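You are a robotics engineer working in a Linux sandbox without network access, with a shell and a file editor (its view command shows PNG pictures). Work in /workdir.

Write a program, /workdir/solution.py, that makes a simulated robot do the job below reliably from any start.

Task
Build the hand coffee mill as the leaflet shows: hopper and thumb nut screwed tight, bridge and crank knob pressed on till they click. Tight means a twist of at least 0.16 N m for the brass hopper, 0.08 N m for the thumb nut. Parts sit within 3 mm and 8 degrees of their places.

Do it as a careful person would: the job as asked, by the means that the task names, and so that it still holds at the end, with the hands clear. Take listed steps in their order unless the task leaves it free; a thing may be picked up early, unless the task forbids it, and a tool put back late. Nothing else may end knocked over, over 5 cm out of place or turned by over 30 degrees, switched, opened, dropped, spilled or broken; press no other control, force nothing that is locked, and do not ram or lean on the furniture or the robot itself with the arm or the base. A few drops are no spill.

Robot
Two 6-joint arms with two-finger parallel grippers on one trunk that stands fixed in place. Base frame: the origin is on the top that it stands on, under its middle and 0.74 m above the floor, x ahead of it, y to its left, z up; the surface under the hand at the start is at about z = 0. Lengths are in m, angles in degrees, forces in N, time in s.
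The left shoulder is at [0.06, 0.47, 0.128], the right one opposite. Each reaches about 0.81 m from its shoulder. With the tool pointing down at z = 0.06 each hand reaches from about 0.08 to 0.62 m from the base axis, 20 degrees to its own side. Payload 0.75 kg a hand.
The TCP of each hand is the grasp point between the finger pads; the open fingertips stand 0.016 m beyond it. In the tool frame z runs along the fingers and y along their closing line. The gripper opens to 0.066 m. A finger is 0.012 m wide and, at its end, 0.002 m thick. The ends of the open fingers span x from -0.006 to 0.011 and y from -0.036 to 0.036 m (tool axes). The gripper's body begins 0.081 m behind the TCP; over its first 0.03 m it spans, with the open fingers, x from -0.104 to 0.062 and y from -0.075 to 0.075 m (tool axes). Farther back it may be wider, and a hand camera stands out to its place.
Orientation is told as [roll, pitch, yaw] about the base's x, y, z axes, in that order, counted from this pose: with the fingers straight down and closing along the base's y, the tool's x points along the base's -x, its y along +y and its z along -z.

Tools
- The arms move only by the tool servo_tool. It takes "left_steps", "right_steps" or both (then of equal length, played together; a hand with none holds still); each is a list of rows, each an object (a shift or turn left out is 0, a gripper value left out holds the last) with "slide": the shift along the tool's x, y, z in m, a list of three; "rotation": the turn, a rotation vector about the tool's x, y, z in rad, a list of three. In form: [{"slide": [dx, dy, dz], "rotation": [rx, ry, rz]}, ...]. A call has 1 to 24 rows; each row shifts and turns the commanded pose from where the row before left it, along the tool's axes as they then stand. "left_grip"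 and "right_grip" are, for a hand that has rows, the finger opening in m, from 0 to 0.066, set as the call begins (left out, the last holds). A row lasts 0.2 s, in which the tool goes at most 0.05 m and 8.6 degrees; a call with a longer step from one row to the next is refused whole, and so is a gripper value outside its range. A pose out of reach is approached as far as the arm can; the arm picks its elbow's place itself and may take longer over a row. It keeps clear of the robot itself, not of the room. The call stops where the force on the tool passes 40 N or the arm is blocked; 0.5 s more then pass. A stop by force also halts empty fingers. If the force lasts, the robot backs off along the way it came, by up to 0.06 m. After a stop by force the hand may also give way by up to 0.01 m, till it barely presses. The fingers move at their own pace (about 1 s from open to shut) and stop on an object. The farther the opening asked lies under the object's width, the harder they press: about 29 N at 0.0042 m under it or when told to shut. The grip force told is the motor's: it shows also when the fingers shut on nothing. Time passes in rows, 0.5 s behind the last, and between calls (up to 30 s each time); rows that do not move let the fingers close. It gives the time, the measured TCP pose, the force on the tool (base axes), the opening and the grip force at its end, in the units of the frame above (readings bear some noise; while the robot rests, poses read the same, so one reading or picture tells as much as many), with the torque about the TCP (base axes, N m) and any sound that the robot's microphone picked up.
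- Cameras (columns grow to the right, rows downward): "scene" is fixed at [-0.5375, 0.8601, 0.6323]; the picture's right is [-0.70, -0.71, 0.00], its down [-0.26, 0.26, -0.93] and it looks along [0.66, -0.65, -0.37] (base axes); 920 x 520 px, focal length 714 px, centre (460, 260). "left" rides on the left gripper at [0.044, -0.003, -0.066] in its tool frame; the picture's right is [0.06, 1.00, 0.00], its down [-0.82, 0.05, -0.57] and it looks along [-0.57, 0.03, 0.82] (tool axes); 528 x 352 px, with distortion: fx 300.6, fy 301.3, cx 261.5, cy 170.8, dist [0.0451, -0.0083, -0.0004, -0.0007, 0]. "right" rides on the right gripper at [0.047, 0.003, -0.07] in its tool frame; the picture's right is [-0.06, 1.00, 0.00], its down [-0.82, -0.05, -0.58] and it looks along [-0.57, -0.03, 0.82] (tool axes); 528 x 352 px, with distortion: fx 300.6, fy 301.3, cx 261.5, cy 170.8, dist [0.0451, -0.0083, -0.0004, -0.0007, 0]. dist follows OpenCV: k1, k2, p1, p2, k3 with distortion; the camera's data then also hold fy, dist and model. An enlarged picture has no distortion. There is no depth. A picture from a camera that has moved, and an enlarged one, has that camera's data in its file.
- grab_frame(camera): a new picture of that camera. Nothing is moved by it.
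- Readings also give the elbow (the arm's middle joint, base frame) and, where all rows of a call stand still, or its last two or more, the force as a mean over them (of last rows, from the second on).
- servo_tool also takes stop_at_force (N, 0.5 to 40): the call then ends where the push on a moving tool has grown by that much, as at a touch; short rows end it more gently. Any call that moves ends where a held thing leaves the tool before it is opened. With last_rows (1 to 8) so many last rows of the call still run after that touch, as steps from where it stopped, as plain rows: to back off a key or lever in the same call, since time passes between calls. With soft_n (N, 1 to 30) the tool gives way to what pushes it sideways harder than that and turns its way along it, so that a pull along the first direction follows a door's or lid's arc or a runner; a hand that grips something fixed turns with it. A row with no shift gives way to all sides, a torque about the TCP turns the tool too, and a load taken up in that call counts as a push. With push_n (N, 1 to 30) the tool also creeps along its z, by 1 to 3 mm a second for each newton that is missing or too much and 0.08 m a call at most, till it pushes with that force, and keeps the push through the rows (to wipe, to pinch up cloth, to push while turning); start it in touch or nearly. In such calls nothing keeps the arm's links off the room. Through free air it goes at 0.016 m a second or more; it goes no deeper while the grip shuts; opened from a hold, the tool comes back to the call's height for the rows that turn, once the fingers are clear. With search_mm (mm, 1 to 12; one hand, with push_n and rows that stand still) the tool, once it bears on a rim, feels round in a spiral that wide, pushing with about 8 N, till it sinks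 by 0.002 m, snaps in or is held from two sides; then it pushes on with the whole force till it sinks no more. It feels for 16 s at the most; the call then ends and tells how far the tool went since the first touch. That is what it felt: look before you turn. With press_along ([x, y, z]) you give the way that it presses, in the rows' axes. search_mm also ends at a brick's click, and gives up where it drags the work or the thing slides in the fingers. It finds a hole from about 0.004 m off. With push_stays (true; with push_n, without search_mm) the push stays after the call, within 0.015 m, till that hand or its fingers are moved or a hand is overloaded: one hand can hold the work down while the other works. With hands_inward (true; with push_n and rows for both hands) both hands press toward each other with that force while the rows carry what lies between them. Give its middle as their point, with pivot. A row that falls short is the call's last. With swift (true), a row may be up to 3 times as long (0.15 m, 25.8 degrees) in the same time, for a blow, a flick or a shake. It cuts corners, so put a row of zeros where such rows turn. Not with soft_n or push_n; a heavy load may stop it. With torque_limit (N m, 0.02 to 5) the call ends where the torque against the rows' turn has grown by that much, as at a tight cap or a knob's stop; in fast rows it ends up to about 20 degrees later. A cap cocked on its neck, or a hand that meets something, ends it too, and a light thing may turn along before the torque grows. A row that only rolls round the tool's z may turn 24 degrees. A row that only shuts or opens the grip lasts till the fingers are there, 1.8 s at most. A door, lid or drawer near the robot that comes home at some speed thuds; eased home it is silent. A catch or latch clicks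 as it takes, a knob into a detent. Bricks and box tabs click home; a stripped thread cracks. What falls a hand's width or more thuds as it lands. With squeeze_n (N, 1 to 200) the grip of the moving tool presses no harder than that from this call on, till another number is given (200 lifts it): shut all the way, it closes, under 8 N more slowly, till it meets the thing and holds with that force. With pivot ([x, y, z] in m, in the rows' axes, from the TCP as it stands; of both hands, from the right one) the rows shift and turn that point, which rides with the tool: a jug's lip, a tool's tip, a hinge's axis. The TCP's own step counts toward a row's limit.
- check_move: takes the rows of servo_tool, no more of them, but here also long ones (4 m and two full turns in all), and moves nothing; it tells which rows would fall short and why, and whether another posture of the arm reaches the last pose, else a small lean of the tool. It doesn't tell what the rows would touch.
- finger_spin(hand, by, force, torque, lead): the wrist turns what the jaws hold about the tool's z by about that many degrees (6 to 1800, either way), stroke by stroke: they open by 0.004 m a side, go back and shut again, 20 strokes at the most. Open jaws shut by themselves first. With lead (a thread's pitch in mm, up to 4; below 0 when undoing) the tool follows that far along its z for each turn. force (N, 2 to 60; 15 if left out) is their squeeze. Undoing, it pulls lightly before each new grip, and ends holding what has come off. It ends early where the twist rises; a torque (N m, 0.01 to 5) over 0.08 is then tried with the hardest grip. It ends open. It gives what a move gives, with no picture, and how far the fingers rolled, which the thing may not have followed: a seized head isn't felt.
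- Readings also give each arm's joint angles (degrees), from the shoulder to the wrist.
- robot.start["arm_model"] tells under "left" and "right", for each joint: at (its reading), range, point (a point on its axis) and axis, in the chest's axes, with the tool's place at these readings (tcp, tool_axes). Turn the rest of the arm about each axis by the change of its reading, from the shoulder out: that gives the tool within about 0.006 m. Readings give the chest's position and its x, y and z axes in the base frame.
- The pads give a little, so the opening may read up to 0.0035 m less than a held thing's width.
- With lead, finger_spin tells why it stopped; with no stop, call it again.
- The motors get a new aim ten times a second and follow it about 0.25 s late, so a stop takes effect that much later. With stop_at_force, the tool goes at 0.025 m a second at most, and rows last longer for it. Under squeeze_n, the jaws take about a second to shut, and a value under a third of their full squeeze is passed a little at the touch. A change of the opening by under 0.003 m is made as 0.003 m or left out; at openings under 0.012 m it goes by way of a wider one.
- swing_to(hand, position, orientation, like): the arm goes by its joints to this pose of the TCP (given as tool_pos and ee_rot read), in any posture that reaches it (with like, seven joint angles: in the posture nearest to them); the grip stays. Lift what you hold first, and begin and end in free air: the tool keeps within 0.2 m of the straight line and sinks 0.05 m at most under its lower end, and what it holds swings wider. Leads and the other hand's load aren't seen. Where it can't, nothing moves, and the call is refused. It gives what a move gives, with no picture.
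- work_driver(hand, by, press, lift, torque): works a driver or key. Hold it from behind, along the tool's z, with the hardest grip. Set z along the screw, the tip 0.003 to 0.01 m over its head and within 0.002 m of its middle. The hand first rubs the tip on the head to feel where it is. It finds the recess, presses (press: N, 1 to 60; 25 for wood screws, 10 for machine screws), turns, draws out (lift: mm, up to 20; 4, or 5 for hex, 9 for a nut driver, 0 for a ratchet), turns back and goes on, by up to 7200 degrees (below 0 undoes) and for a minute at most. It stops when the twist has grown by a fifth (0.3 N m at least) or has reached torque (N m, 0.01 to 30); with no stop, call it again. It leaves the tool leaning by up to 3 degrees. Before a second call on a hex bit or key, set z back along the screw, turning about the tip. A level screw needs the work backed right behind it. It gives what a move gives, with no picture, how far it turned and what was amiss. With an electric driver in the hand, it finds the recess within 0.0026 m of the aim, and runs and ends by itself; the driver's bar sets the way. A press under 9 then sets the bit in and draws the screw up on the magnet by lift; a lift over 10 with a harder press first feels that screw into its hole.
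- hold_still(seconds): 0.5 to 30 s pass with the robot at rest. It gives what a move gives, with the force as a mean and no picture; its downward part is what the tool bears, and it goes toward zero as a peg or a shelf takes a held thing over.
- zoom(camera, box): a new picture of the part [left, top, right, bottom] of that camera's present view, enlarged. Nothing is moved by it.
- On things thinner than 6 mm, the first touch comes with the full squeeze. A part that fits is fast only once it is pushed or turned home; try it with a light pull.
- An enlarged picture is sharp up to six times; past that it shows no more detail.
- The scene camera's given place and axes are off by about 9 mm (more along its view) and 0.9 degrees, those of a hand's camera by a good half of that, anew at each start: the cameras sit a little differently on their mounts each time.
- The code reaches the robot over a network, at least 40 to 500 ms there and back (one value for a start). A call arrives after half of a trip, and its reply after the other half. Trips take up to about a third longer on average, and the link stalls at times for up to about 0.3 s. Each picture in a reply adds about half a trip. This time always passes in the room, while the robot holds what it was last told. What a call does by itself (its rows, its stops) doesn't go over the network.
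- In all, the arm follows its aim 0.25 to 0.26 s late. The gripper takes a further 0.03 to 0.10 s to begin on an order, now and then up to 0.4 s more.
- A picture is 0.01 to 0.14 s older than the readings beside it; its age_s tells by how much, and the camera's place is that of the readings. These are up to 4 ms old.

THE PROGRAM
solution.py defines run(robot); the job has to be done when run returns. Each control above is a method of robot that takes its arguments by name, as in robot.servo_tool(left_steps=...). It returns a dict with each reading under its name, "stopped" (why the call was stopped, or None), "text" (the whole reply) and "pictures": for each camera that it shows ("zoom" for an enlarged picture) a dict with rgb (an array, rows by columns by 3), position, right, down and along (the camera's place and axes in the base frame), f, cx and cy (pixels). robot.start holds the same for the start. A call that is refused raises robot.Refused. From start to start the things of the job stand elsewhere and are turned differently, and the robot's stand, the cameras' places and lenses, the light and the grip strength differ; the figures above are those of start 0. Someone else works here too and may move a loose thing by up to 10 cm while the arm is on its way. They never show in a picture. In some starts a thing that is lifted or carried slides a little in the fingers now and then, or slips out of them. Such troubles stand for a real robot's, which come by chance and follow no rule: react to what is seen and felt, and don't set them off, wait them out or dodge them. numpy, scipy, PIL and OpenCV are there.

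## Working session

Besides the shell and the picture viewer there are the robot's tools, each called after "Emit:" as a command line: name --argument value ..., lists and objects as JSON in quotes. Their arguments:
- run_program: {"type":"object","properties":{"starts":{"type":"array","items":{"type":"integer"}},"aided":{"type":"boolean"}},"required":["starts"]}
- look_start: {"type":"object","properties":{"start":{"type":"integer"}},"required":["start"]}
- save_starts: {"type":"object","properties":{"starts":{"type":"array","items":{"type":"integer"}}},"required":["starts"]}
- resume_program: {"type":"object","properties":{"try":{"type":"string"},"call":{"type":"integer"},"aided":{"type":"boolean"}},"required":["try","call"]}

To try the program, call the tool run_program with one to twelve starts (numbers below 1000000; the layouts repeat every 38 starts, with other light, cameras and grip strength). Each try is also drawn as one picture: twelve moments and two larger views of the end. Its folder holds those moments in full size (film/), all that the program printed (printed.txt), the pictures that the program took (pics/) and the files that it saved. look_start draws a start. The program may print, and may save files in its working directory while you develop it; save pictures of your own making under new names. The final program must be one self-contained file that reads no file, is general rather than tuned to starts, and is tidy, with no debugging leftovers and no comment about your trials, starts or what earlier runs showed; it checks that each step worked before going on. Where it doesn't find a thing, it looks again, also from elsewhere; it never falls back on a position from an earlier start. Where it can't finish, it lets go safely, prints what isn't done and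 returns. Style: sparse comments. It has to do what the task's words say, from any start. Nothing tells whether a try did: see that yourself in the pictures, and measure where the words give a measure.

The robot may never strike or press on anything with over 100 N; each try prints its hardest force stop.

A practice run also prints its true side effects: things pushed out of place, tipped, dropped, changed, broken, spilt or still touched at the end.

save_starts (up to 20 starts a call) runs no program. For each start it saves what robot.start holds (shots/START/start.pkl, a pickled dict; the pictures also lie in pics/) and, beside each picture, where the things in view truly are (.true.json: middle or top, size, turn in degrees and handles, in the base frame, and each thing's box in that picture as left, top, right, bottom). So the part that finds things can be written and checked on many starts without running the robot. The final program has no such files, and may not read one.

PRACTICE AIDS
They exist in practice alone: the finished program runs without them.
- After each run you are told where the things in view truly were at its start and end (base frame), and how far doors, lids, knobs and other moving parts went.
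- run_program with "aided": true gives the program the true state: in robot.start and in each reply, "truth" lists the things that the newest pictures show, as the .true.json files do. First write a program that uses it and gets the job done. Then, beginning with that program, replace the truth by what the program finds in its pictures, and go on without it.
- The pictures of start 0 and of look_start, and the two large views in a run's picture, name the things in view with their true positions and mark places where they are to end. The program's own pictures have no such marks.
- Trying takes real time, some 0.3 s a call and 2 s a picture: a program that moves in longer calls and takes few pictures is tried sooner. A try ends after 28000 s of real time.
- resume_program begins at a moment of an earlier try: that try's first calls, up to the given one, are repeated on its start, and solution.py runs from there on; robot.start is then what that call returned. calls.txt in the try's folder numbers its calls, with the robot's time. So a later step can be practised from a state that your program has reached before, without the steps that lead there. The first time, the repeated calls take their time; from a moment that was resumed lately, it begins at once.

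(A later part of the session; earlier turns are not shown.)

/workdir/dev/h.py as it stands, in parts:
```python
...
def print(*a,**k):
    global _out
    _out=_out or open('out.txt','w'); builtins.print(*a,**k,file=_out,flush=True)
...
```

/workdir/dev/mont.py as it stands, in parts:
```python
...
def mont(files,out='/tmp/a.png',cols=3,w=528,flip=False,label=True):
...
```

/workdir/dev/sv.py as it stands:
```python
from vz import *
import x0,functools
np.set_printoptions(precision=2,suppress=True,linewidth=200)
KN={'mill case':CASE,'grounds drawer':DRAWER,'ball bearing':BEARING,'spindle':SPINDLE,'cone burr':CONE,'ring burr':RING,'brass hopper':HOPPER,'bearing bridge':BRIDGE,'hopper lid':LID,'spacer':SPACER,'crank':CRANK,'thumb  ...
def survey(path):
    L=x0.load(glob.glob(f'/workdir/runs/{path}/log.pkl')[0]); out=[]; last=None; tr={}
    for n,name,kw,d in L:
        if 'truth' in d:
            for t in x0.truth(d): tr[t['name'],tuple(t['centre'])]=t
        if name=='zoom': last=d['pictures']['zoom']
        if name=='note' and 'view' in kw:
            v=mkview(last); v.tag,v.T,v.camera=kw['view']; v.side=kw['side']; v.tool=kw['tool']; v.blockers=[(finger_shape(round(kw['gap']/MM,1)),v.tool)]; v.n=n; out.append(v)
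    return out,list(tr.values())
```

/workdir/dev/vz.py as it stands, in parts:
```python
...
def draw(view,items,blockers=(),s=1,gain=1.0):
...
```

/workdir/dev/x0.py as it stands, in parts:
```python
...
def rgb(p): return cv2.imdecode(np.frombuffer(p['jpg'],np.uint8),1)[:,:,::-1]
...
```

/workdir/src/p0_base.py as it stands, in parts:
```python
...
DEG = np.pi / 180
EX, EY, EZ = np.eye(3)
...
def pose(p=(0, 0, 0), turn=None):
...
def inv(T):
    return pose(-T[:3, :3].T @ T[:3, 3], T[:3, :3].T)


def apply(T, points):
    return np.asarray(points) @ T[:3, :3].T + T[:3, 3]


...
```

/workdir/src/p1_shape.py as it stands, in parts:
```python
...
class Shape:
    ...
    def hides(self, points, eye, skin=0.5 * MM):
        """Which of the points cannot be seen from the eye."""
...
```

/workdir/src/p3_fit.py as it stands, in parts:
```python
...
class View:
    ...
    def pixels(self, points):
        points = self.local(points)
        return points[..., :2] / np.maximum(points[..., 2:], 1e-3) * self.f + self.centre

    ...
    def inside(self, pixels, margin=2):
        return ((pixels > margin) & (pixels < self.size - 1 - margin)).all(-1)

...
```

Emit:
run_program --starts '[0,1,5,6,9,17,20,22,24,27,32,33]' --aided true

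```text
start 0: the program ran to its end; ended at 205 s after 111 calls; force stops 0; side effects: none; picture: runs/039_start0/film.png
truly, at the start (base frame, m): mill case middle [0.451, -0.039, 0.045], turned 0.0 degrees; grounds drawer middle [0.138, 0.158, 0.02], turned 17.0 degrees; ball bearing middle [0.28, 0.37, 0.013], turned 20.0 degrees; spindle middle [0.445, 0.345, 0.074], turned -90.0 degrees; cone burr middle [0.337, 0.302, 0.019], turned -173.0 degrees; ring burr middle [0.513, 0.279, 0.019], turned 57.0 degrees; hopper lid middle [0.302, -0.317, 0.015], turned 101.0 degrees; spacer middle [0.116, -0.31, 0.004], turned -56.0 degrees; crank middle [0.362, -0.243, 0.024], turned 169.0 degrees; brass hopper middle [0.462, 0.177, 0.04], turned -147.0 degrees; bearing bridge middle [0.146, -0.218, 0.007], turned -60.0 degrees; thumb nut middle [0.456, -0.146, 0.012], turned 2.0 degrees; crank knob middle [0.458, -0.212, 0.025], turned -98.0 degrees; burr board middle [0.36, 0.26, 0.017], turned -90.0 degrees; crank board middle [0.36, -0.29, 0.008], turned -90.0 degrees; mill leaflet middle [0.63, -0.275, 0.133], turned -90.0 degrees
truly, at the end (base frame, m): mill case middle [0.451, -0.039, 0.045], turned 0.0 degrees; grounds drawer middle [0.138, 0.158, 0.02], turned 17.0 degrees; ball bearing middle [0.28, 0.37, 0.013], turned 20.0 degrees; spindle middle [0.445, 0.345, 0.074], turned -90.0 degrees; cone burr middle [0.337, 0.302, 0.019], turned -173.0 degrees; ring burr middle [0.513, 0.279, 0.019], turned 57.0 degrees; hopper lid middle [0.302, -0.317, 0.015], turned 101.0 degrees; spacer middle [0.116, -0.31, 0.004], turned -56.0 degrees; crank middle [0.362, -0.243, 0.024], turned 169.0 degrees; brass hopper middle [0.462, 0.177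, 0.04], turned -147.0 degrees; bearing bridge middle [0.146, -0.218, 0.007], turned -60.0 degrees; thumb nut middle [0.456, -0.146, 0.012], turned 2.0 degrees; crank knob middle [0.458, -0.212, 0.025], turned -98.0 degrees; crank board middle [0.36, -0.29, 0.008], turned -90.0 degrees; burr board middle [0.36, 0.26, 0.017], turned -90.0 degrees; mill leaflet middle [0.63, -0.275, 0.133], turned -90.0 degrees

start 1: the program ran to its end; ended at 241 s after 116 calls; force stops 0; side effects: none; picture: runs/039_start1/film.png
truly, at the start (base frame, m): mill case middle [0.367, -0.009, 0.045], turned 19.0 degrees; grounds drawer middle [0.227, 0.387, 0.029], turned -144.0 degrees; ball bearing middle [0.195, 0.183, 0.01], turned -125.0 degrees; ball bearing middle [0.206, 0.276, 0.01], turned -82.0 degrees; spindle middle [0.448, 0.348, 0.074], turned -98.0 degrees; cone burr middle [0.45, 0.137, 0.019], turned -33.0 degrees; ring burr middle [0.321, 0.191, 0.022], turned -98.0 degrees; hopper lid middle [0.189, -0.393, 0.015], turned 115.0 degrees; crank middle [0.329, -0.312, 0.026], turned -90.0 degrees; brass hopper middle [0.348, 0.276, 0.04], turned -9.0 degrees; bearing bridge middle [0.248, -0.18, 0.016], turned 6.0 degrees; thumb nut middle [0.454, -0.381, 0.017], turned -169.0 degrees; crank knob middle [0.451, -0.253, 0.025], turned 90.0 degrees; crank board middle [0.322, -0.291, 0.008], turned -89.0 degrees; burr board middle [0.353, 0.275, 0.017], turned -98.0 degrees; mill leaflet middle [0.58, -0.275, 0.133], turned -90.0 degrees
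truly, at the end (base frame, m): mill case middle [0.367, -0.009, 0.045], turned 19.0 degrees; grounds drawer middle [0.227, 0.387, 0.029], turned -144.0 degrees; ball bearing middle [0.195, 0.183, 0.01], turned -125.0 degrees; ball bearing middle [0.206, 0.276, 0.01], turned -82.0 degrees; spindle middle [0.448, 0.348, 0.074], turned -98.0 degrees; cone burr middle [0.45, 0.137, 0.019], turned -33.0 degrees; ring burr middle [0.321, 0.191, 0.022], turned -98.0 degrees; hopper lid middle [0.189, -0.393, 0.015], turned 115.0 degrees; crank middle [0.329, -0.312, 0.026], turned -90.0 degrees; brass hopper middle [0.348, 0.276, 0.04], turned -9.0 degrees; bearing bridge middle [0.248, -0.18, 0.016], turned 6.0 degrees; thumb nut middle [0.454, -0.381, 0.017], turned -169.0 degrees; crank knob middle [0.451, -0.253, 0.025], turned 90.0 degrees; burr board middle [0.353, 0.275, 0.017], turned -98.0 degrees; crank board middle [0.322, -0.291, 0.008], turned -89.0 degrees; mill leaflet middle [0.58, -0.275, 0.133], turned -90.0 degrees

start 5: the program ran to its end; ended at 198 s after 114 calls; force stops 0; side effects: none; picture: runs/039_start5/film.png
truly, at the start (base frame, m): mill case middle [0.315, 0.017, 0.045], turned -172.0 degrees; grounds drawer middle [0.234, 0.354, 0.029], turned -12.0 degrees; ball bearing middle [0.191, 0.25, 0.004], turned 157.0 degrees; ball bearing middle [0.268, 0.125, 0.01], turned 17.0 degrees; spindle middle [0.445, 0.345, 0.074], turned -90.0 degrees; cone burr middle [0.332, 0.343, 0.019], turned -173.0 degrees; ring burr middle [0.481, 0.268, 0.022], turned -146.0 degrees; hopper lid middle [0.229, -0.394, 0.014], turned 110.0 degrees; spacer middle [0.264, -0.206, 0.013], turned -164.0 degrees; crank middle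 [0.388, -0.408, 0.022], turned 70.0 degrees; brass hopper middle [0.512, 0.377, 0.036], turned -8.0 degrees; bearing bridge middle [0.154, -0.23, 0.007], turned 69.0 degrees; thumb nut middle [0.414, -0.288, 0.017], turned -129.0 degrees; crank knob middle [0.466, -0.449, 0.014], turned -6.0 degrees; burr board middle [0.36, 0.26, 0.017], turned -90.0 degrees; crank board middle [0.373, -0.287, 0.008], turned -91.0 degrees
truly, at the end (base frame, m): mill case middle [0.315, 0.017, 0.045], turned -172.0 degrees; grounds drawer middle [0.234, 0.354, 0.029], turned -12.0 degrees; ball bearing middle [0.191, 0.25, 0.004], turned 157.0 degrees; ball bearing middle [0.268, 0.125, 0.01], turned 17.0 degrees; spindle middle [0.445, 0.345, 0.074], turned -90.0 degrees; cone burr middle [0.332, 0.343, 0.019], turned -173.0 degrees; ring burr middle [0.481, 0.268, 0.022], turned -146.0 degrees; hopper lid middle [0.229, -0.394, 0.014], turned 110.0 degrees; spacer middle [0.264, -0.206, 0.013], turned -164.0 degrees; crank middle [0.388, -0.408, 0.022], turned 70.0 degrees; brass hopper middle [0.512, 0.377, 0.036], turned -8.0 degrees; bearing bridge middle [0.154, -0.23, 0.007], turned 69.0 degrees; thumb nut middle [0.414, -0.288, 0.017], turned -129.0 degrees; crank knob middle [0.466, -0.449, 0.014], turned -6.0 degrees; crank board middle [0.373, -0.287, 0.008], turned -91.0 degrees; burr board middle [0.36, 0.26, 0.017], turned -90.0 degrees

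start 6: the program ran to its end; ended at 178 s after 111 calls; force stops 0; side effects: none; picture: runs/039_start6/film.png
truly, at the start (base frame, m): mill case middle [0.384, -0.001, 0.045], turned -82.0 degrees; grounds drawer middle [0.217, 0.331, 0.028], turned 28.0 degrees; ball bearing middle [0.274, 0.177, 0.013], turned 150.0 degrees; ball bearing middle [0.141, 0.121, 0.004], turned -152.0 degrees; spindle middle [0.45, 0.341, 0.074], turned -91.0 degrees; cone burr middle [0.512, 0.174, 0.016], turned -109.0 degrees; ring burr middle [0.337, 0.374, 0.022], turned -159.0 degrees; hopper lid middle [0.209, -0.302, 0.012], turned 39.0 degrees; spacer middle [0.299, -0.268, 0.013], turned 93.0 degrees; crank middle [0.408, -0.271, 0.027], turned 143.0 degrees; brass hopper middle [0.337, 0.264, 0.04], turned -171.0 degrees; bearing bridge middle [0.284, -0.191, 0.016], turned -77.0 degrees; thumb nut middle [0.517, -0.246, 0.012], turned 89.0 degrees; crank knob middle [0.333, -0.376, 0.025], turned 89.0 degrees; burr board middle [0.364, 0.257, 0.017], turned -91.0 degrees; crank board middle [0.36, -0.29, 0.008], turned -90.0 degrees
truly, at the end (base frame, m): mill case middle [0.384, -0.001, 0.045], turned -82.0 degrees; grounds drawer middle [0.217, 0.331, 0.028], turned 28.0 degrees; ball bearing middle [0.274, 0.177, 0.013], turned 150.0 degrees; ball bearing middle [0.141, 0.121, 0.004], turned -152.0 degrees; spindle middle [0.45, 0.341, 0.074], turned -91.0 degrees; cone burr middle [0.512, 0.174, 0.016], turned -109.0 degrees; ring burr middle [0.337, 0.374, 0.022], turned -159.0 degrees; hopper lid middle [0.209, -0.302, 0.012], turned 39.0 degrees; spacer middle [0.299, -0.268, 0.013], turned 93.0 degrees; crank middle [0.408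, -0.271, 0.027], turned 143.0 degrees; brass hopper middle [0.337, 0.264, 0.04], turned -171.0 degrees; bearing bridge middle [0.284, -0.191, 0.016], turned -77.0 degrees; thumb nut middle [0.517, -0.246, 0.012], turned 89.0 degrees; crank knob middle [0.333, -0.376, 0.025], turned 89.0 degrees; crank board middle [0.36, -0.29, 0.008], turned -90.0 degrees; mill leaflet middle [0.63, -0.278, 0.133], turned -90.0 degrees

start 9: the program ran to its end; ended at 186 s after 98 calls; force stops 0; side effects: none; picture: runs/039_start9/film.png
truly, at the start (base frame, m): mill case middle [0.331, -0.003, 0.045], turned -42.0 degrees; grounds drawer middle [0.231, 0.337, 0.029], turned 10.0 degrees; ball bearing middle [0.298, 0.245, 0.013], turned 38.0 degrees; ball bearing middle [0.153, 0.28, 0.004], turned -60.0 degrees; spindle middle [0.445, 0.345, 0.074], turned -90.0 degrees; cone burr middle [0.431, 0.14, 0.019], turned -87.0 degrees; ring burr middle [0.39, 0.368, 0.022], turned 33.0 degrees; hopper lid middle [0.227, -0.301, 0.015], turned 18.0 degrees; spacer middle [0.21, -0.374, 0.004], turned 92.0 degrees; crank middle [0.33, -0.368, 0.022], turned 118.0 degrees; brass hopper middle [0.489, 0.262, 0.04], turned 172.0 degrees; bearing bridge middle [0.249, -0.163, 0.016], turned -55.0 degrees; thumb nut middle [0.404, -0.212, 0.017], turned 28.0 degrees; crank knob middle [0.412, -0.136, 0.014], turned -172.0 degrees; burr board middle [0.36, 0.26, 0.017], turned -90.0 degrees; crank board middle [0.36, -0.29, 0.008], turned -90.0 degrees
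truly, at the end (base frame, m): mill case middle [0.331, -0.003, 0.045], turned -42.0 degrees; grounds drawer middle [0.231, 0.337, 0.029], turned 10.0 degrees; ball bearing middle [0.298, 0.245, 0.013], turned 38.0 degrees; ball bearing middle [0.153, 0.28, 0.004], turned -60.0 degrees; spindle middle [0.445, 0.345, 0.074], turned -90.0 degrees; cone burr middle [0.431, 0.14, 0.019], turned -87.0 degrees; ring burr middle [0.39, 0.368, 0.022], turned 33.0 degrees; hopper lid middle [0.227, -0.301, 0.015], turned 18.0 degrees; spacer middle [0.21, -0.374, 0.004], turned 92.0 degrees; crank middle [0.33, -0.368, 0.022], turned 118.0 degrees; brass hopper middle [0.489, 0.262, 0.04], turned 172.0 degrees; bearing bridge middle [0.249, -0.163, 0.016], turned -55.0 degrees; thumb nut middle [0.404, -0.212, 0.017], turned 28.0 degrees; crank knob middle [0.412, -0.136, 0.014], turned -172.0 degrees; crank board middle [0.36, -0.29, 0.008], turned -90.0 degrees; mill leaflet middle [0.63, -0.275, 0.133], turned -90.0 degrees

start 17: the program ran to its end; ended at 161 s after 99 calls; force stops 0; side effects: none; picture: runs/039_start17/film.png
truly, at the start (base frame, m): mill case middle [0.434, -0.06, 0.045], turned -68.0 degrees; grounds drawer middle [0.221, 0.376, 0.029], turned -102.0 degrees; ball bearing middle [0.132, 0.231, 0.004], turned -141.0 degrees; ball bearing middle [0.212, 0.143, 0.009], turned -153.0 degrees; spindle middle [0.445, 0.345, 0.074], turned -90.0 degrees; cone burr middle [0.513, 0.217, 0.015], turned 101.0 degrees; ring burr middle [0.365, 0.117, 0.019], turned -138.0 degrees; hopper lid middle [0.306, -0.32, 0.015], turned -27.0 degrees; spacer middle [0.141, -0.234, 0.004], turned -123.0 degrees; crank middle [0.43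, -0.265, 0.022], turned -96.0 degrees; brass hopper middle [0.503, 0.134, 0.036], turned 43.0 degrees; bearing bridge middle [0.289, -0.2, 0.014], turned -175.0 degrees; thumb nut middle [0.378, -0.376, 0.017], turned -104.0 degrees; crank knob middle [0.494, -0.368, 0.025], turned -42.0 degrees; crank board middle [0.362, -0.338, 0.008], turned -90.0 degrees; mill leaflet middle [0.63, -0.275, 0.133], turned -90.0 degrees
truly, at the end (base frame, m): mill case middle [0.434, -0.06, 0.045], turned -68.0 degrees; grounds drawer middle [0.221, 0.376, 0.029], turned -102.0 degrees; ball bearing middle [0.132, 0.231, 0.004], turned -141.0 degrees; ball bearing middle [0.212, 0.143, 0.009], turned -153.0 degrees; spindle middle [0.445, 0.345, 0.074], turned -90.0 degrees; cone burr middle [0.513, 0.217, 0.015], turned 101.0 degrees; ring burr middle [0.365, 0.117, 0.019], turned -138.0 degrees; hopper lid middle [0.306, -0.32, 0.015], turned -27.0 degrees; spacer middle [0.141, -0.234, 0.004], turned -123.0 degrees; crank middle [0.43, -0.265, 0.022], turned -96.0 degrees; brass hopper middle [0.503, 0.134, 0.036], turned 43.0 degrees; bearing bridge middle [0.289, -0.2, 0.014], turned -175.0 degrees; thumb nut middle [0.378, -0.376, 0.017], turned -104.0 degrees; crank knob middle [0.494, -0.368, 0.025], turned -42.0 degrees; burr board middle [0.36, 0.26, 0.017], turned -90.0 degrees; crank board middle [0.362, -0.338, 0.008], turned -90.0 degrees

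start 20: the program ran to its end; ended at 172 s after 98 calls; force stops 0; side effects: none; picture: runs/039_start20/film.png
truly, at the start (base frame, m): mill case middle [0.401, -0.013, 0.045], turned -140.0 degrees; grounds drawer middle [0.218, 0.147, 0.027], turned -41.0 degrees; ball bearing middle [0.133, 0.276, 0.004], turned -166.0 degrees; ball bearing middle [0.208, 0.4, 0.004], turned 99.0 degrees; spindle middle [0.467, 0.35, 0.074], turned -93.0 degrees; cone burr middle [0.432, 0.31, 0.019], turned 87.0 degrees; ring burr middle [0.506, 0.286, 0.022], turned -136.0 degrees; hopper lid middle [0.136, -0.21, 0.006], turned 13.0 degrees; spacer middle [0.306, -0.239, 0.013], turned -2.0 degrees; crank middle [0.392, -0.158, 0.008], turned -1.0 degrees; brass hopper middle [0.482, 0.187, 0.04], turned 40.0 degrees; bearing bridge middle [0.179, -0.334, 0.007], turned -164.0 degrees; thumb nut middle [0.448, -0.402, 0.017], turned 158.0 degrees; crank knob middle [0.453, -0.327, 0.025], turned 92.0 degrees; crank board middle [0.365, -0.314, 0.008], turned -90.0 degrees; burr board middle [0.378, 0.269, 0.017], turned -93.0 degrees
truly, at the end (base frame, m): mill case middle [0.401, -0.013, 0.045], turned -140.0 degrees; grounds drawer middle [0.218, 0.147, 0.027], turned -41.0 degrees; ball bearing middle [0.133, 0.276, 0.004], turned -166.0 degrees; ball bearing middle [0.208, 0.4, 0.004], turned 99.0 degrees; spindle middle [0.467, 0.35, 0.074], turned -93.0 degrees; cone burr middle [0.432, 0.31, 0.019], turned 87.0 degrees; ring burr middle [0.506, 0.286, 0.022], turned -136.0 degrees; hopper lid middle [0.136, -0.21, 0.006], turned 13.0 degrees; spacer middle [0.306, -0.239, 0.013], turned -2.0 degrees; crank middle [0.392, -0.158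, 0.008], turned -1.0 degrees; brass hopper middle [0.482, 0.187, 0.04], turned 40.0 degrees; bearing bridge middle [0.179, -0.334, 0.007], turned -164.0 degrees; thumb nut middle [0.448, -0.402, 0.017], turned 158.0 degrees; crank knob middle [0.453, -0.327, 0.025], turned 92.0 degrees; crank board middle [0.365, -0.314, 0.008], turned -90.0 degrees; mill leaflet middle [0.63, -0.275, 0.133], turned -90.0 degrees

start 22: the program ran to its end; ended at 220 s after 115 calls; force stops 0; side effects: none; picture: runs/039_start22/film.png
truly, at the start (base frame, m): mill case middle [0.35, -0.006, 0.045], turned -146.0 degrees; grounds drawer middle [0.26, 0.397, 0.029], turned 128.0 degrees; ball bearing middle [0.266, 0.314, 0.013], turned 10.0 degrees; ball bearing middle [0.225, 0.153, 0.01], turned 30.0 degrees; spindle middle [0.408, 0.377, 0.074], turned -89.0 degrees; cone burr middle [0.415, 0.154, 0.016], turned 32.0 degrees; ring burr middle [0.343, 0.169, 0.022], turned -160.0 degrees; spacer middle [0.247, -0.231, 0.013], turned 101.0 degrees; crank middle [0.469, -0.389, 0.022], turned 70.0 degrees; brass hopper middle [0.364, 0.285, 0.04], turned -138.0 degrees; bearing bridge middle [0.158, -0.219, 0.007], turned -123.0 degrees; thumb nut middle [0.323, -0.198, 0.017], turned -118.0 degrees; crank knob middle [0.432, -0.173, 0.025], turned -128.0 degrees; crank board middle [0.36, -0.29, 0.008], turned -90.0 degrees; burr board middle [0.325, 0.29, 0.017], turned -89.0 degrees; mill leaflet middle [0.623, -0.258, 0.133], turned -91.0 degrees
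truly, at the end (base frame, m): mill case middle [0.35, -0.006, 0.045], turned -146.0 degrees; grounds drawer middle [0.26, 0.397, 0.029], turned 128.0 degrees; ball bearing middle [0.266, 0.314, 0.013], turned 10.0 degrees; ball bearing middle [0.225, 0.153, 0.01], turned 30.0 degrees; spindle middle [0.408, 0.377, 0.074], turned -89.0 degrees; cone burr middle [0.415, 0.154, 0.016], turned 32.0 degrees; ring burr middle [0.343, 0.169, 0.022], turned -160.0 degrees; hopper lid middle [0.257, -0.394, 0.015], turned 91.0 degrees; spacer middle [0.247, -0.231, 0.013], turned 101.0 degrees; crank middle [0.469, -0.389, 0.022], turned 70.0 degrees; brass hopper middle [0.364, 0.285, 0.04], turned -138.0 degrees; bearing bridge middle [0.158, -0.219, 0.007], turned -123.0 degrees; thumb nut middle [0.323, -0.198, 0.017], turned -118.0 degrees; crank knob middle [0.432, -0.173, 0.025], turned -128.0 degrees; burr board middle [0.325, 0.29, 0.017], turned -89.0 degrees; crank board middle [0.36, -0.29, 0.008], turned -90.0 degrees

start 24: the program ran to its end; ended at 173 s after 94 calls; force stops 0; side effects: none; picture: runs/039_start24/film.png
truly, at the start (base frame, m): mill case middle [0.423, 0.015, 0.045], turned -49.0 degrees; grounds drawer middle [0.29, 0.302, 0.029], turned -94.0 degrees; ball bearing middle [0.28, 0.151, 0.013], turned -64.0 degrees; ball bearing middle [0.147, 0.121, 0.004], turned 65.0 degrees; spindle middle [0.445, 0.345, 0.074], turned -90.0 degrees; cone burr middle [0.531, 0.263, 0.01], turned 38.0 degrees; ring burr middle [0.364, 0.397, 0.02], turned -42.0 degrees; hopper lid middle [0.092, -0.319, 0.006], turned 112.0 degrees; spacer middle [0.174, -0.332, 0.004], turned -14.0 degrees; crank middle [0.313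, -0.163, 0.022], turned -8.0 degrees; brass hopper middle [0.413, 0.266, 0.04], turned 2.0 degrees; bearing bridge middle [0.146, -0.157, 0.007], turned -30.0 degrees; thumb nut middle [0.508, -0.308, 0.013], turned 55.0 degrees; crank knob middle [0.391, -0.319, 0.025], turned 24.0 degrees; burr board middle [0.36, 0.26, 0.017], turned -90.0 degrees; crank board middle [0.36, -0.29, 0.008], turned -90.0 degrees
truly, at the end (base frame, m): mill case middle [0.423, 0.015, 0.045], turned -49.0 degrees; grounds drawer middle [0.29, 0.302, 0.029], turned -94.0 degrees; ball bearing middle [0.28, 0.151, 0.013], turned -64.0 degrees; ball bearing middle [0.147, 0.121, 0.004], turned 65.0 degrees; cone burr middle [0.531, 0.263, 0.01], turned 38.0 degrees; ring burr middle [0.364, 0.397, 0.02], turned -42.0 degrees; hopper lid middle [0.092, -0.319, 0.006], turned 112.0 degrees; spacer middle [0.174, -0.332, 0.004], turned -14.0 degrees; crank middle [0.313, -0.163, 0.022], turned -8.0 degrees; brass hopper middle [0.413, 0.266, 0.04], turned 2.0 degrees; bearing bridge middle [0.146, -0.157, 0.007], turned -30.0 degrees; thumb nut middle [0.508, -0.308, 0.013], turned 55.0 degrees; crank knob middle [0.391, -0.319, 0.025], turned 24.0 degrees; crank board middle [0.36, -0.29, 0.008], turned -90.0 degrees; mill leaflet middle [0.63, -0.275, 0.133], turned -90.0 degrees; burr board middle [0.36, 0.26, 0.017], turned -90.0 degrees

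start 27: the program ran to its end; ended at 187 s after 101 calls; force stops 0; side effects: none; picture: runs/039_start27/film.png
truly, at the start (base frame, m): mill case middle [0.338, 0.008, 0.045], turned 158.0 degrees; grounds drawer middle [0.261, 0.258, 0.029], turned 37.0 degrees; ball bearing middle [0.179, 0.159, 0.004], turned -118.0 degrees; ball bearing middle [0.284, 0.168, 0.013], turned -105.0 degrees; spindle middle [0.46, 0.377, 0.074], turned -91.0 degrees; cone burr middle [0.325, 0.387, 0.019], turned 163.0 degrees; ring burr middle [0.456, 0.188, 0.022], turned 60.0 degrees; hopper lid middle [0.134, -0.292, 0.006], turned 17.0 degrees; spacer middle [0.213, -0.434, 0.009], turned -47.0 degrees; crank middle [0.4, -0.388, 0.022], turned 85.0 degrees; brass hopper middle [0.422, 0.313, 0.04], turned -6.0 degrees; bearing bridge middle [0.245, -0.156, 0.014], turned 89.0 degrees; thumb nut middle [0.326, -0.36, 0.017], turned -128.0 degrees; crank knob middle [0.324, -0.229, 0.025], turned 128.0 degrees; crank board middle [0.361, -0.3, 0.008], turned -92.0 degrees; burr board middle [0.374, 0.292, 0.017], turned -91.0 degrees
truly, at the end (base frame, m): mill case middle [0.338, 0.008, 0.045], turned 158.0 degrees; grounds drawer middle [0.261, 0.258, 0.029], turned 37.0 degrees; ball bearing middle [0.284, 0.168, 0.013], turned -105.0 degrees; spindle middle [0.46, 0.377, 0.074], turned -91.0 degrees; cone burr middle [0.325, 0.387, 0.019], turned 163.0 degrees; ring burr middle [0.456, 0.188, 0.022], turned 60.0 degrees; hopper lid middle [0.134, -0.292, 0.006], turned 17.0 degrees; spacer middle [0.213, -0.434, 0.009], turned -47.0 degrees; crank middle [0.4, -0.388, 0.022], turned 85.0 degrees; brass hopper middle [0.422, 0.313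, 0.04], turned -6.0 degrees; bearing bridge middle [0.245, -0.156, 0.014], turned 89.0 degrees; thumb nut middle [0.326, -0.36, 0.017], turned -128.0 degrees; crank knob middle [0.324, -0.229, 0.025], turned 128.0 degrees; crank board middle [0.361, -0.3, 0.008], turned -92.0 degrees; burr board middle [0.374, 0.292, 0.017], turned -91.0 degrees; mill leaflet middle [0.625, -0.28, 0.133], turned -90.0 degrees

start 32: the program ran to its end; ended at 160 s after 101 calls; force stops 0; side effects: none; picture: runs/039_start32/film.png
truly, at the start (base frame, m): mill case middle [0.352, -0.016, 0.045], turned 164.0 degrees; grounds drawer middle [0.1, 0.228, 0.02], turned 174.0 degrees; ball bearing middle [0.23, 0.173, 0.013], turned 29.0 degrees; ball bearing middle [0.221, 0.126, 0.013], turned 96.0 degrees; spindle middle [0.401, 0.323, 0.074], turned -90.0 degrees; cone burr middle [0.441, 0.327, 0.019], turned 3.0 degrees; ring burr middle [0.263, 0.295, 0.022], turned -172.0 degrees; hopper lid middle [0.053, -0.257, 0.006], turned -35.0 degrees; spacer middle [0.236, -0.375, 0.013], turned -52.0 degrees; crank middle [0.404, -0.263, 0.022], turned -21.0 degrees; brass hopper middle [0.357, 0.132, 0.04], turned 173.0 degrees; bearing bridge middle [0.234, -0.262, 0.016], turned -64.0 degrees; thumb nut middle [0.257, -0.168, 0.017], turned 132.0 degrees; crank knob middle [0.375, -0.138, 0.014], turned -2.0 degrees; burr board middle [0.315, 0.238, 0.017], turned -90.0 degrees; crank board middle [0.31, -0.29, 0.008], turned -90.0 degrees
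truly, at the end (base frame, m): mill case middle [0.352, -0.016, 0.045], turned 164.0 degrees; grounds drawer middle [0.1, 0.228, 0.02], turned 174.0 degrees; ball bearing middle [0.23, 0.173, 0.013], turned 29.0 degrees; ball bearing middle [0.221, 0.126, 0.013], turned 96.0 degrees; spindle middle [0.401, 0.323, 0.074], turned -90.0 degrees; cone burr middle [0.441, 0.327, 0.019], turned 3.0 degrees; ring burr middle [0.263, 0.295, 0.022], turned -172.0 degrees; hopper lid middle [0.053, -0.257, 0.006], turned -35.0 degrees; spacer middle [0.236, -0.375, 0.013], turned -52.0 degrees; crank middle [0.404, -0.263, 0.022], turned -21.0 degrees; brass hopper middle [0.357, 0.132, 0.04], turned 173.0 degrees; bearing bridge middle [0.234, -0.262, 0.016], turned -64.0 degrees; thumb nut middle [0.257, -0.168, 0.017], turned 132.0 degrees; crank knob middle [0.375, -0.138, 0.014], turned -2.0 degrees; mill leaflet middle [0.58, -0.275, 0.133], turned -90.0 degrees; crank board middle [0.31, -0.29, 0.008], turned -90.0 degrees

start 33: the program ran to its end; ended at 220 s after 116 calls; force stops 0; side effects: none; picture: runs/039_start33/film.png
truly, at the start (base frame, m): mill case middle [0.299, -0.036, 0.045], turned -95.0 degrees; grounds drawer middle [0.264, 0.381, 0.026], turned -105.0 degrees; ball bearing middle [0.26, 0.133, 0.01], turned 179.0 degrees; ball bearing middle [0.148, 0.249, 0.004], turned 5.0 degrees; spindle middle [0.505, 0.325, 0.074], turned -98.0 degrees; cone burr middle [0.459, 0.308, 0.019], turned -150.0 degrees; ring burr middle [0.477, 0.123, 0.022], turned -158.0 degrees; hopper lid middle [0.275, -0.321, 0.015], turned -28.0 degrees; spacer middle [0.212, -0.382, 0.008], turned -64.0 degrees; crank middle [0.428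, -0.425, 0.022], turned -96.0 degrees; brass hopper middle [0.435, 0.232, 0.04], turned 86.0 degrees; bearing bridge middle [0.226, -0.2, 0.014], turned 162.0 degrees; thumb nut middle [0.329, -0.412, 0.017], turned -120.0 degrees; crank knob middle [0.492, -0.276, 0.025], turned -114.0 degrees; crank board middle [0.366, -0.297, 0.008], turned -94.0 degrees; burr board middle [0.409, 0.253, 0.017], turned -98.0 degrees
truly, at the end (base frame, m): mill case middle [0.299, -0.036, 0.045], turned -95.0 degrees; grounds drawer middle [0.264, 0.381, 0.026], turned -105.0 degrees; ball bearing middle [0.26, 0.133, 0.01], turned 179.0 degrees; ball bearing middle [0.148, 0.249, 0.004], turned 5.0 degrees; spindle middle [0.505, 0.325, 0.074], turned -98.0 degrees; cone burr middle [0.459, 0.308, 0.019], turned -150.0 degrees; ring burr middle [0.477, 0.123, 0.022], turned -158.0 degrees; hopper lid middle [0.275, -0.321, 0.015], turned -28.0 degrees; spacer middle [0.212, -0.382, 0.008], turned -64.0 degrees; crank middle [0.428, -0.425, 0.022], turned -96.0 degrees; brass hopper middle [0.435, 0.232, 0.04], turned 86.0 degrees; bearing bridge middle [0.226, -0.2, 0.014], turned 162.0 degrees; thumb nut middle [0.329, -0.412, 0.017], turned -120.0 degrees; crank knob middle [0.492, -0.276, 0.025], turned -114.0 degrees; crank board middle [0.366, -0.297, 0.008], turned -94.0 degrees; burr board middle [0.409, 0.253, 0.017], turned -98.0 degrees
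```

```bash
cd /workdir/dev; head -3 ../runs/039_start0/out.txt; tail -qn1 ../runs/039_*/out.txt | tr '\n' ' '; cat > a33.py <<'E'
from sv import *
rows=[]
for s,name in [(0,'thumb nut'),(6,'thumb nut'),(24,'thumb nut'),(5,'crank knob'),(9,'crank knob'),(27,'spacer'),(33,'ball bearing'),(20,'crank'),(22,'cone burr')]:
    vs,tr=survey(f'039_start{s}'); row=[]
    for v in [v for v in vs if v.tag=='close '+name][:7]:
        h,w=v.rgb.shape[:2]; im=draw(v,[],gain=1.4)[:,(w-h)//2:(w+h)//2]; row.append(cv2.resize(im,(170,170),interpolation=cv2.INTER_AREA))
    while len(row)<7: row.append(np.zeros((170,170,3),np.uint8))
    rows.append(np.hstack(row))
cv2.imwrite('/tmp/a.png',np.vstack(rows))
E
python3 a33.py
```

```text
fingers left 0.95 [  6.85  -2.3  -16.17   3.39   2.41  -8.92]
fingers left 0.99 [ 0.36  0.07 -1.03 -3.22  0.09 -5.29]
fingers right 0.93 [ 0.5   0.39 -4.51 -5.71 -3.96  6.48]
time 129.89000391960144 time 147.75760197639465 time 105.1361870765686 time 110.24075078964233 time 136.5545256137848 time 106.69447636604309 time 116.34780740737915 time 108.91612315177917 time 137.94798183441162 time 125.76398825645447 time 115.27667832374573 time 117.18213891983032 
```

View /tmp/a.png

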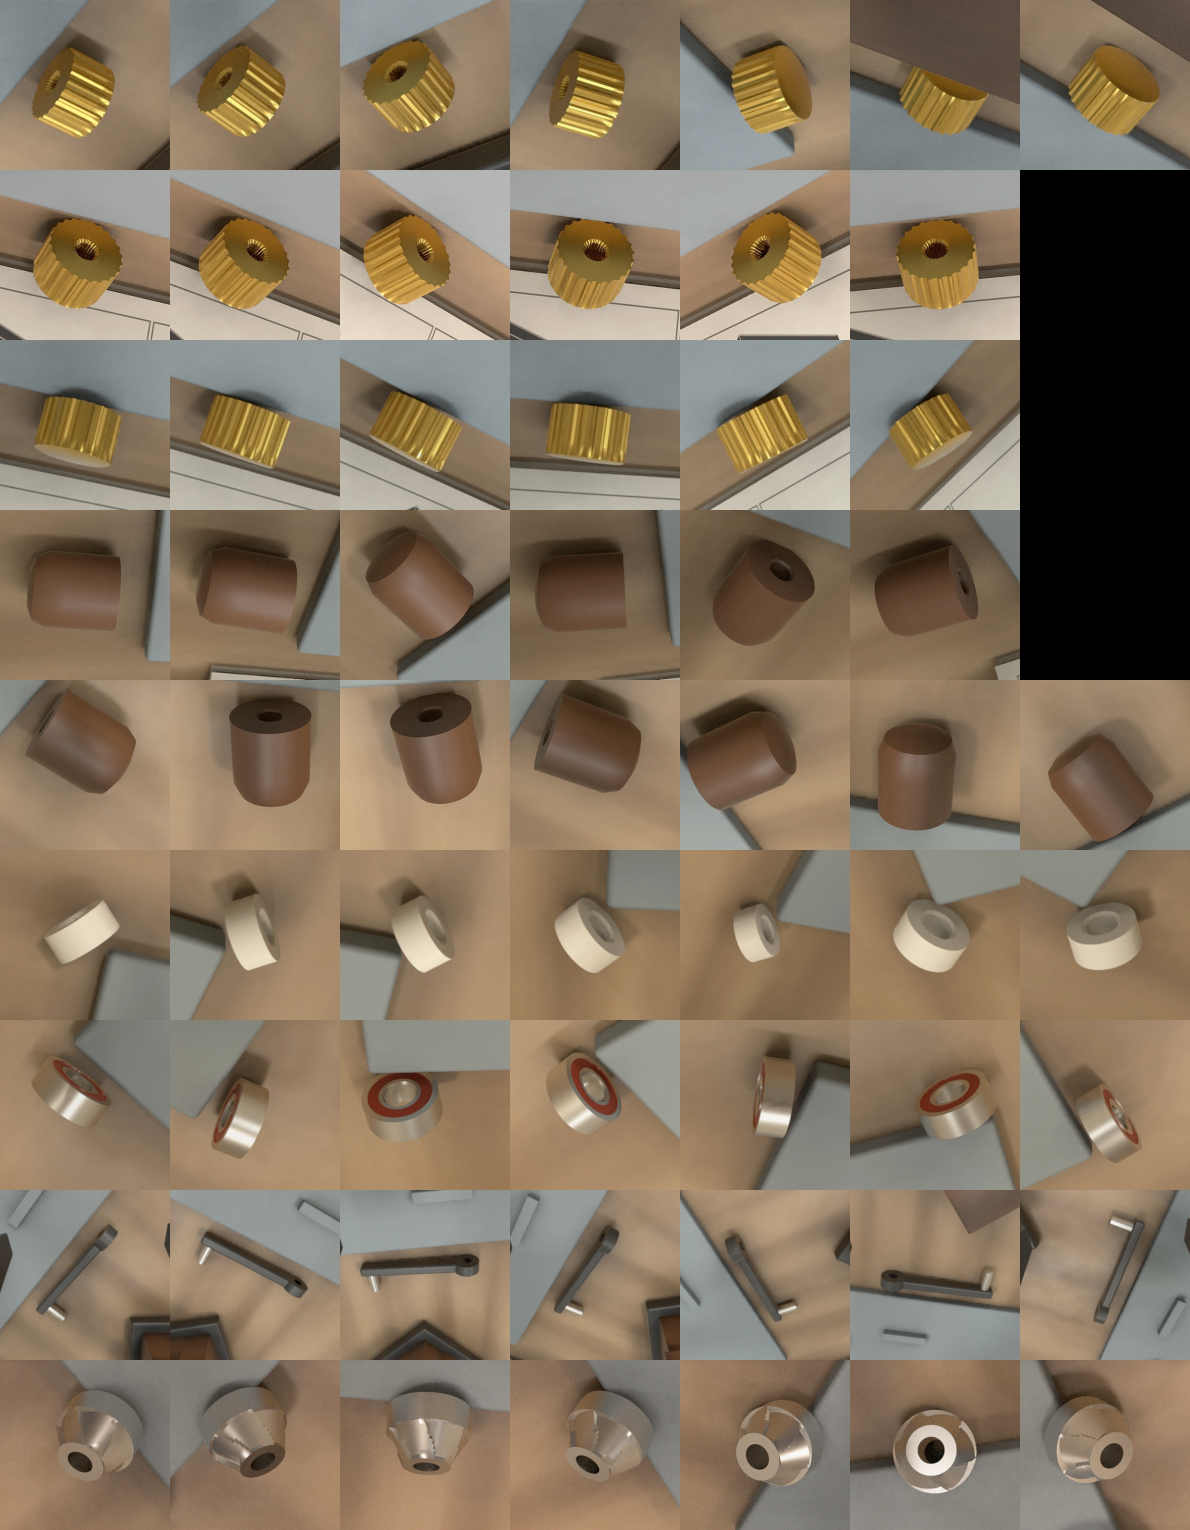

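```bash
cd /workdir/dev; cat > a34.py <<'E'
from sv import *
ims=[]
for s in (6,1,22):
    vs,tr=survey(f'039_start{s}')
    print([ (t['centre'],t['size'],t['yaw'],t['foot_top_z']) for t in tr if 'leaflet' in t['name']])
    vv=[v for v in vs if v.tag=='leaflet']+[v for v in vs if v.tag=='tile' and v.side=='right'][-3:-1]
    ims+=[draw(v,[],gain=1.3)[::-1,::-1] for v in vv]
mont(ims,cols=3,w=500)
E
python3 a34.py; sed -n 5p ../runs/039_start0/out.txt
```

```text
[([0.63, -0.278, 0.133], [0.42, 0.193, 0.265], -90.0, [0.0, 0.265])]
[([0.58, -0.275, 0.133], [0.42, 0.193, 0.265], -90.0, [0.0, 0.265])]
[([0.623, -0.258, 0.133], [0.42, 0.193, 0.265], -91.0, [0.0, 0.265])]
[528 354]
```

View /tmp/a.png

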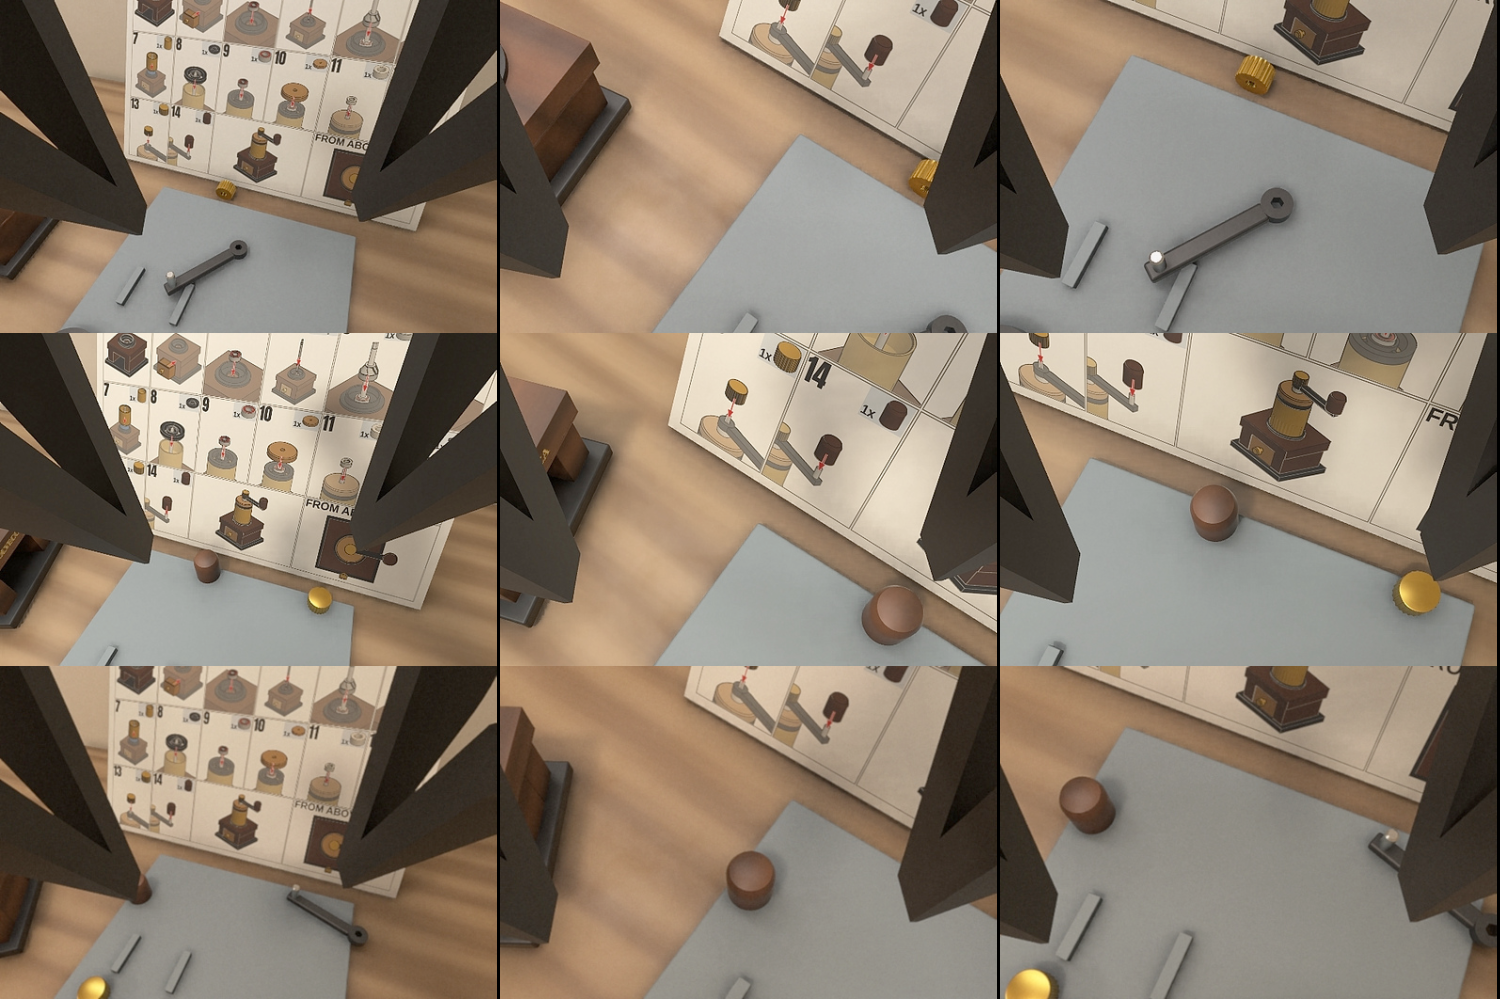

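```bash
cd /workdir/dev; cat > a35.py <<'E'
from sv import *
def mosaic(views,T,xs,ys):
    P=apply(T,np.dstack([*np.meshgrid(xs,ys),np.zeros((len(ys),len(xs)))]).reshape(-1,3)); acc=[]
    for v in views:
        px=v.pixels(P); ok=v.inside(px); ok[ok]=~v.blockers[0][0].hides(apply(inv(v.tool),P[ok]),apply(inv(v.tool),v.eye))
        c=cv2.remap(v.rgb.astype(np.float32),px.reshape(len(ys),len(xs),2).astype(np.float32),None,1); c[~ok.reshape(len(ys),len(xs))]=np.nan; acc.append(c)
    return np.nan_to_num(np.nanmedian(acc,0)).astype(np.uint8)
import warnings; warnings.simplefilter('ignore')
ims=[]
for name,side in (('crank board','right'),('burr board','left')):
  for s in (1,33,32):
    vs,tr=survey(f'039_start{s}'); t=[t for t in tr if t['name']==name][0]; print(t)
    T=pose((*t['centre'][:2],0.009),EZ*(t['yaw']+90)*DEG); g=np.arange(-0.2,0.2,0.001)
    im=mosaic([v for v in vs if v.tag=='tile' and v.side==side],T,g,g)[:,:,::-1].copy()
    for k in range(0,400,50): im[k,::4]=0; im[::4,k]=0
    ims.append(im)
cv2.imwrite('/tmp/a.png',np.vstack([np.hstack(ims[:3]),np.hstack(ims[3:])]))
E
python3 a35.py
```

```text
{'name': 'crank board', 'centre': [0.322, -0.291, 0.008], 'size': [0.26, 0.28, 0.016], 'yaw': -89.0, 'tilt': 0, 'foot_top_z': [0.0, 0.016]}
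{'name': 'crank board', 'centre': [0.366, -0.297, 0.008], 'size': [0.26, 0.28, 0.016], 'yaw': -94.0, 'tilt': 0, 'foot_top_z': [0.0, 0.016]}
{'name': 'crank board', 'centre': [0.31, -0.29, 0.008], 'size': [0.26, 0.28, 0.016], 'yaw': -90.0, 'tilt': 0, 'foot_top_z': [0.0, 0.016]}
{'name': 'burr board', 'centre': [0.353, 0.275, 0.017], 'size': [0.26, 0.28, 0.034], 'yaw': -98.0, 'tilt': 0, 'foot_top_z': [0.0, 0.035]}
{'name': 'burr board', 'centre': [0.409, 0.253, 0.017], 'size': [0.26, 0.28, 0.034], 'yaw': -98.0, 'tilt': 0, 'foot_top_z': [0.0, 0.035]}
{'name': 'burr board', 'centre': [0.315, 0.238, 0.017], 'size': [0.26, 0.28, 0.034], 'yaw': -90.0, 'tilt': 0, 'foot_top_z': [0.0, 0.035]}
```

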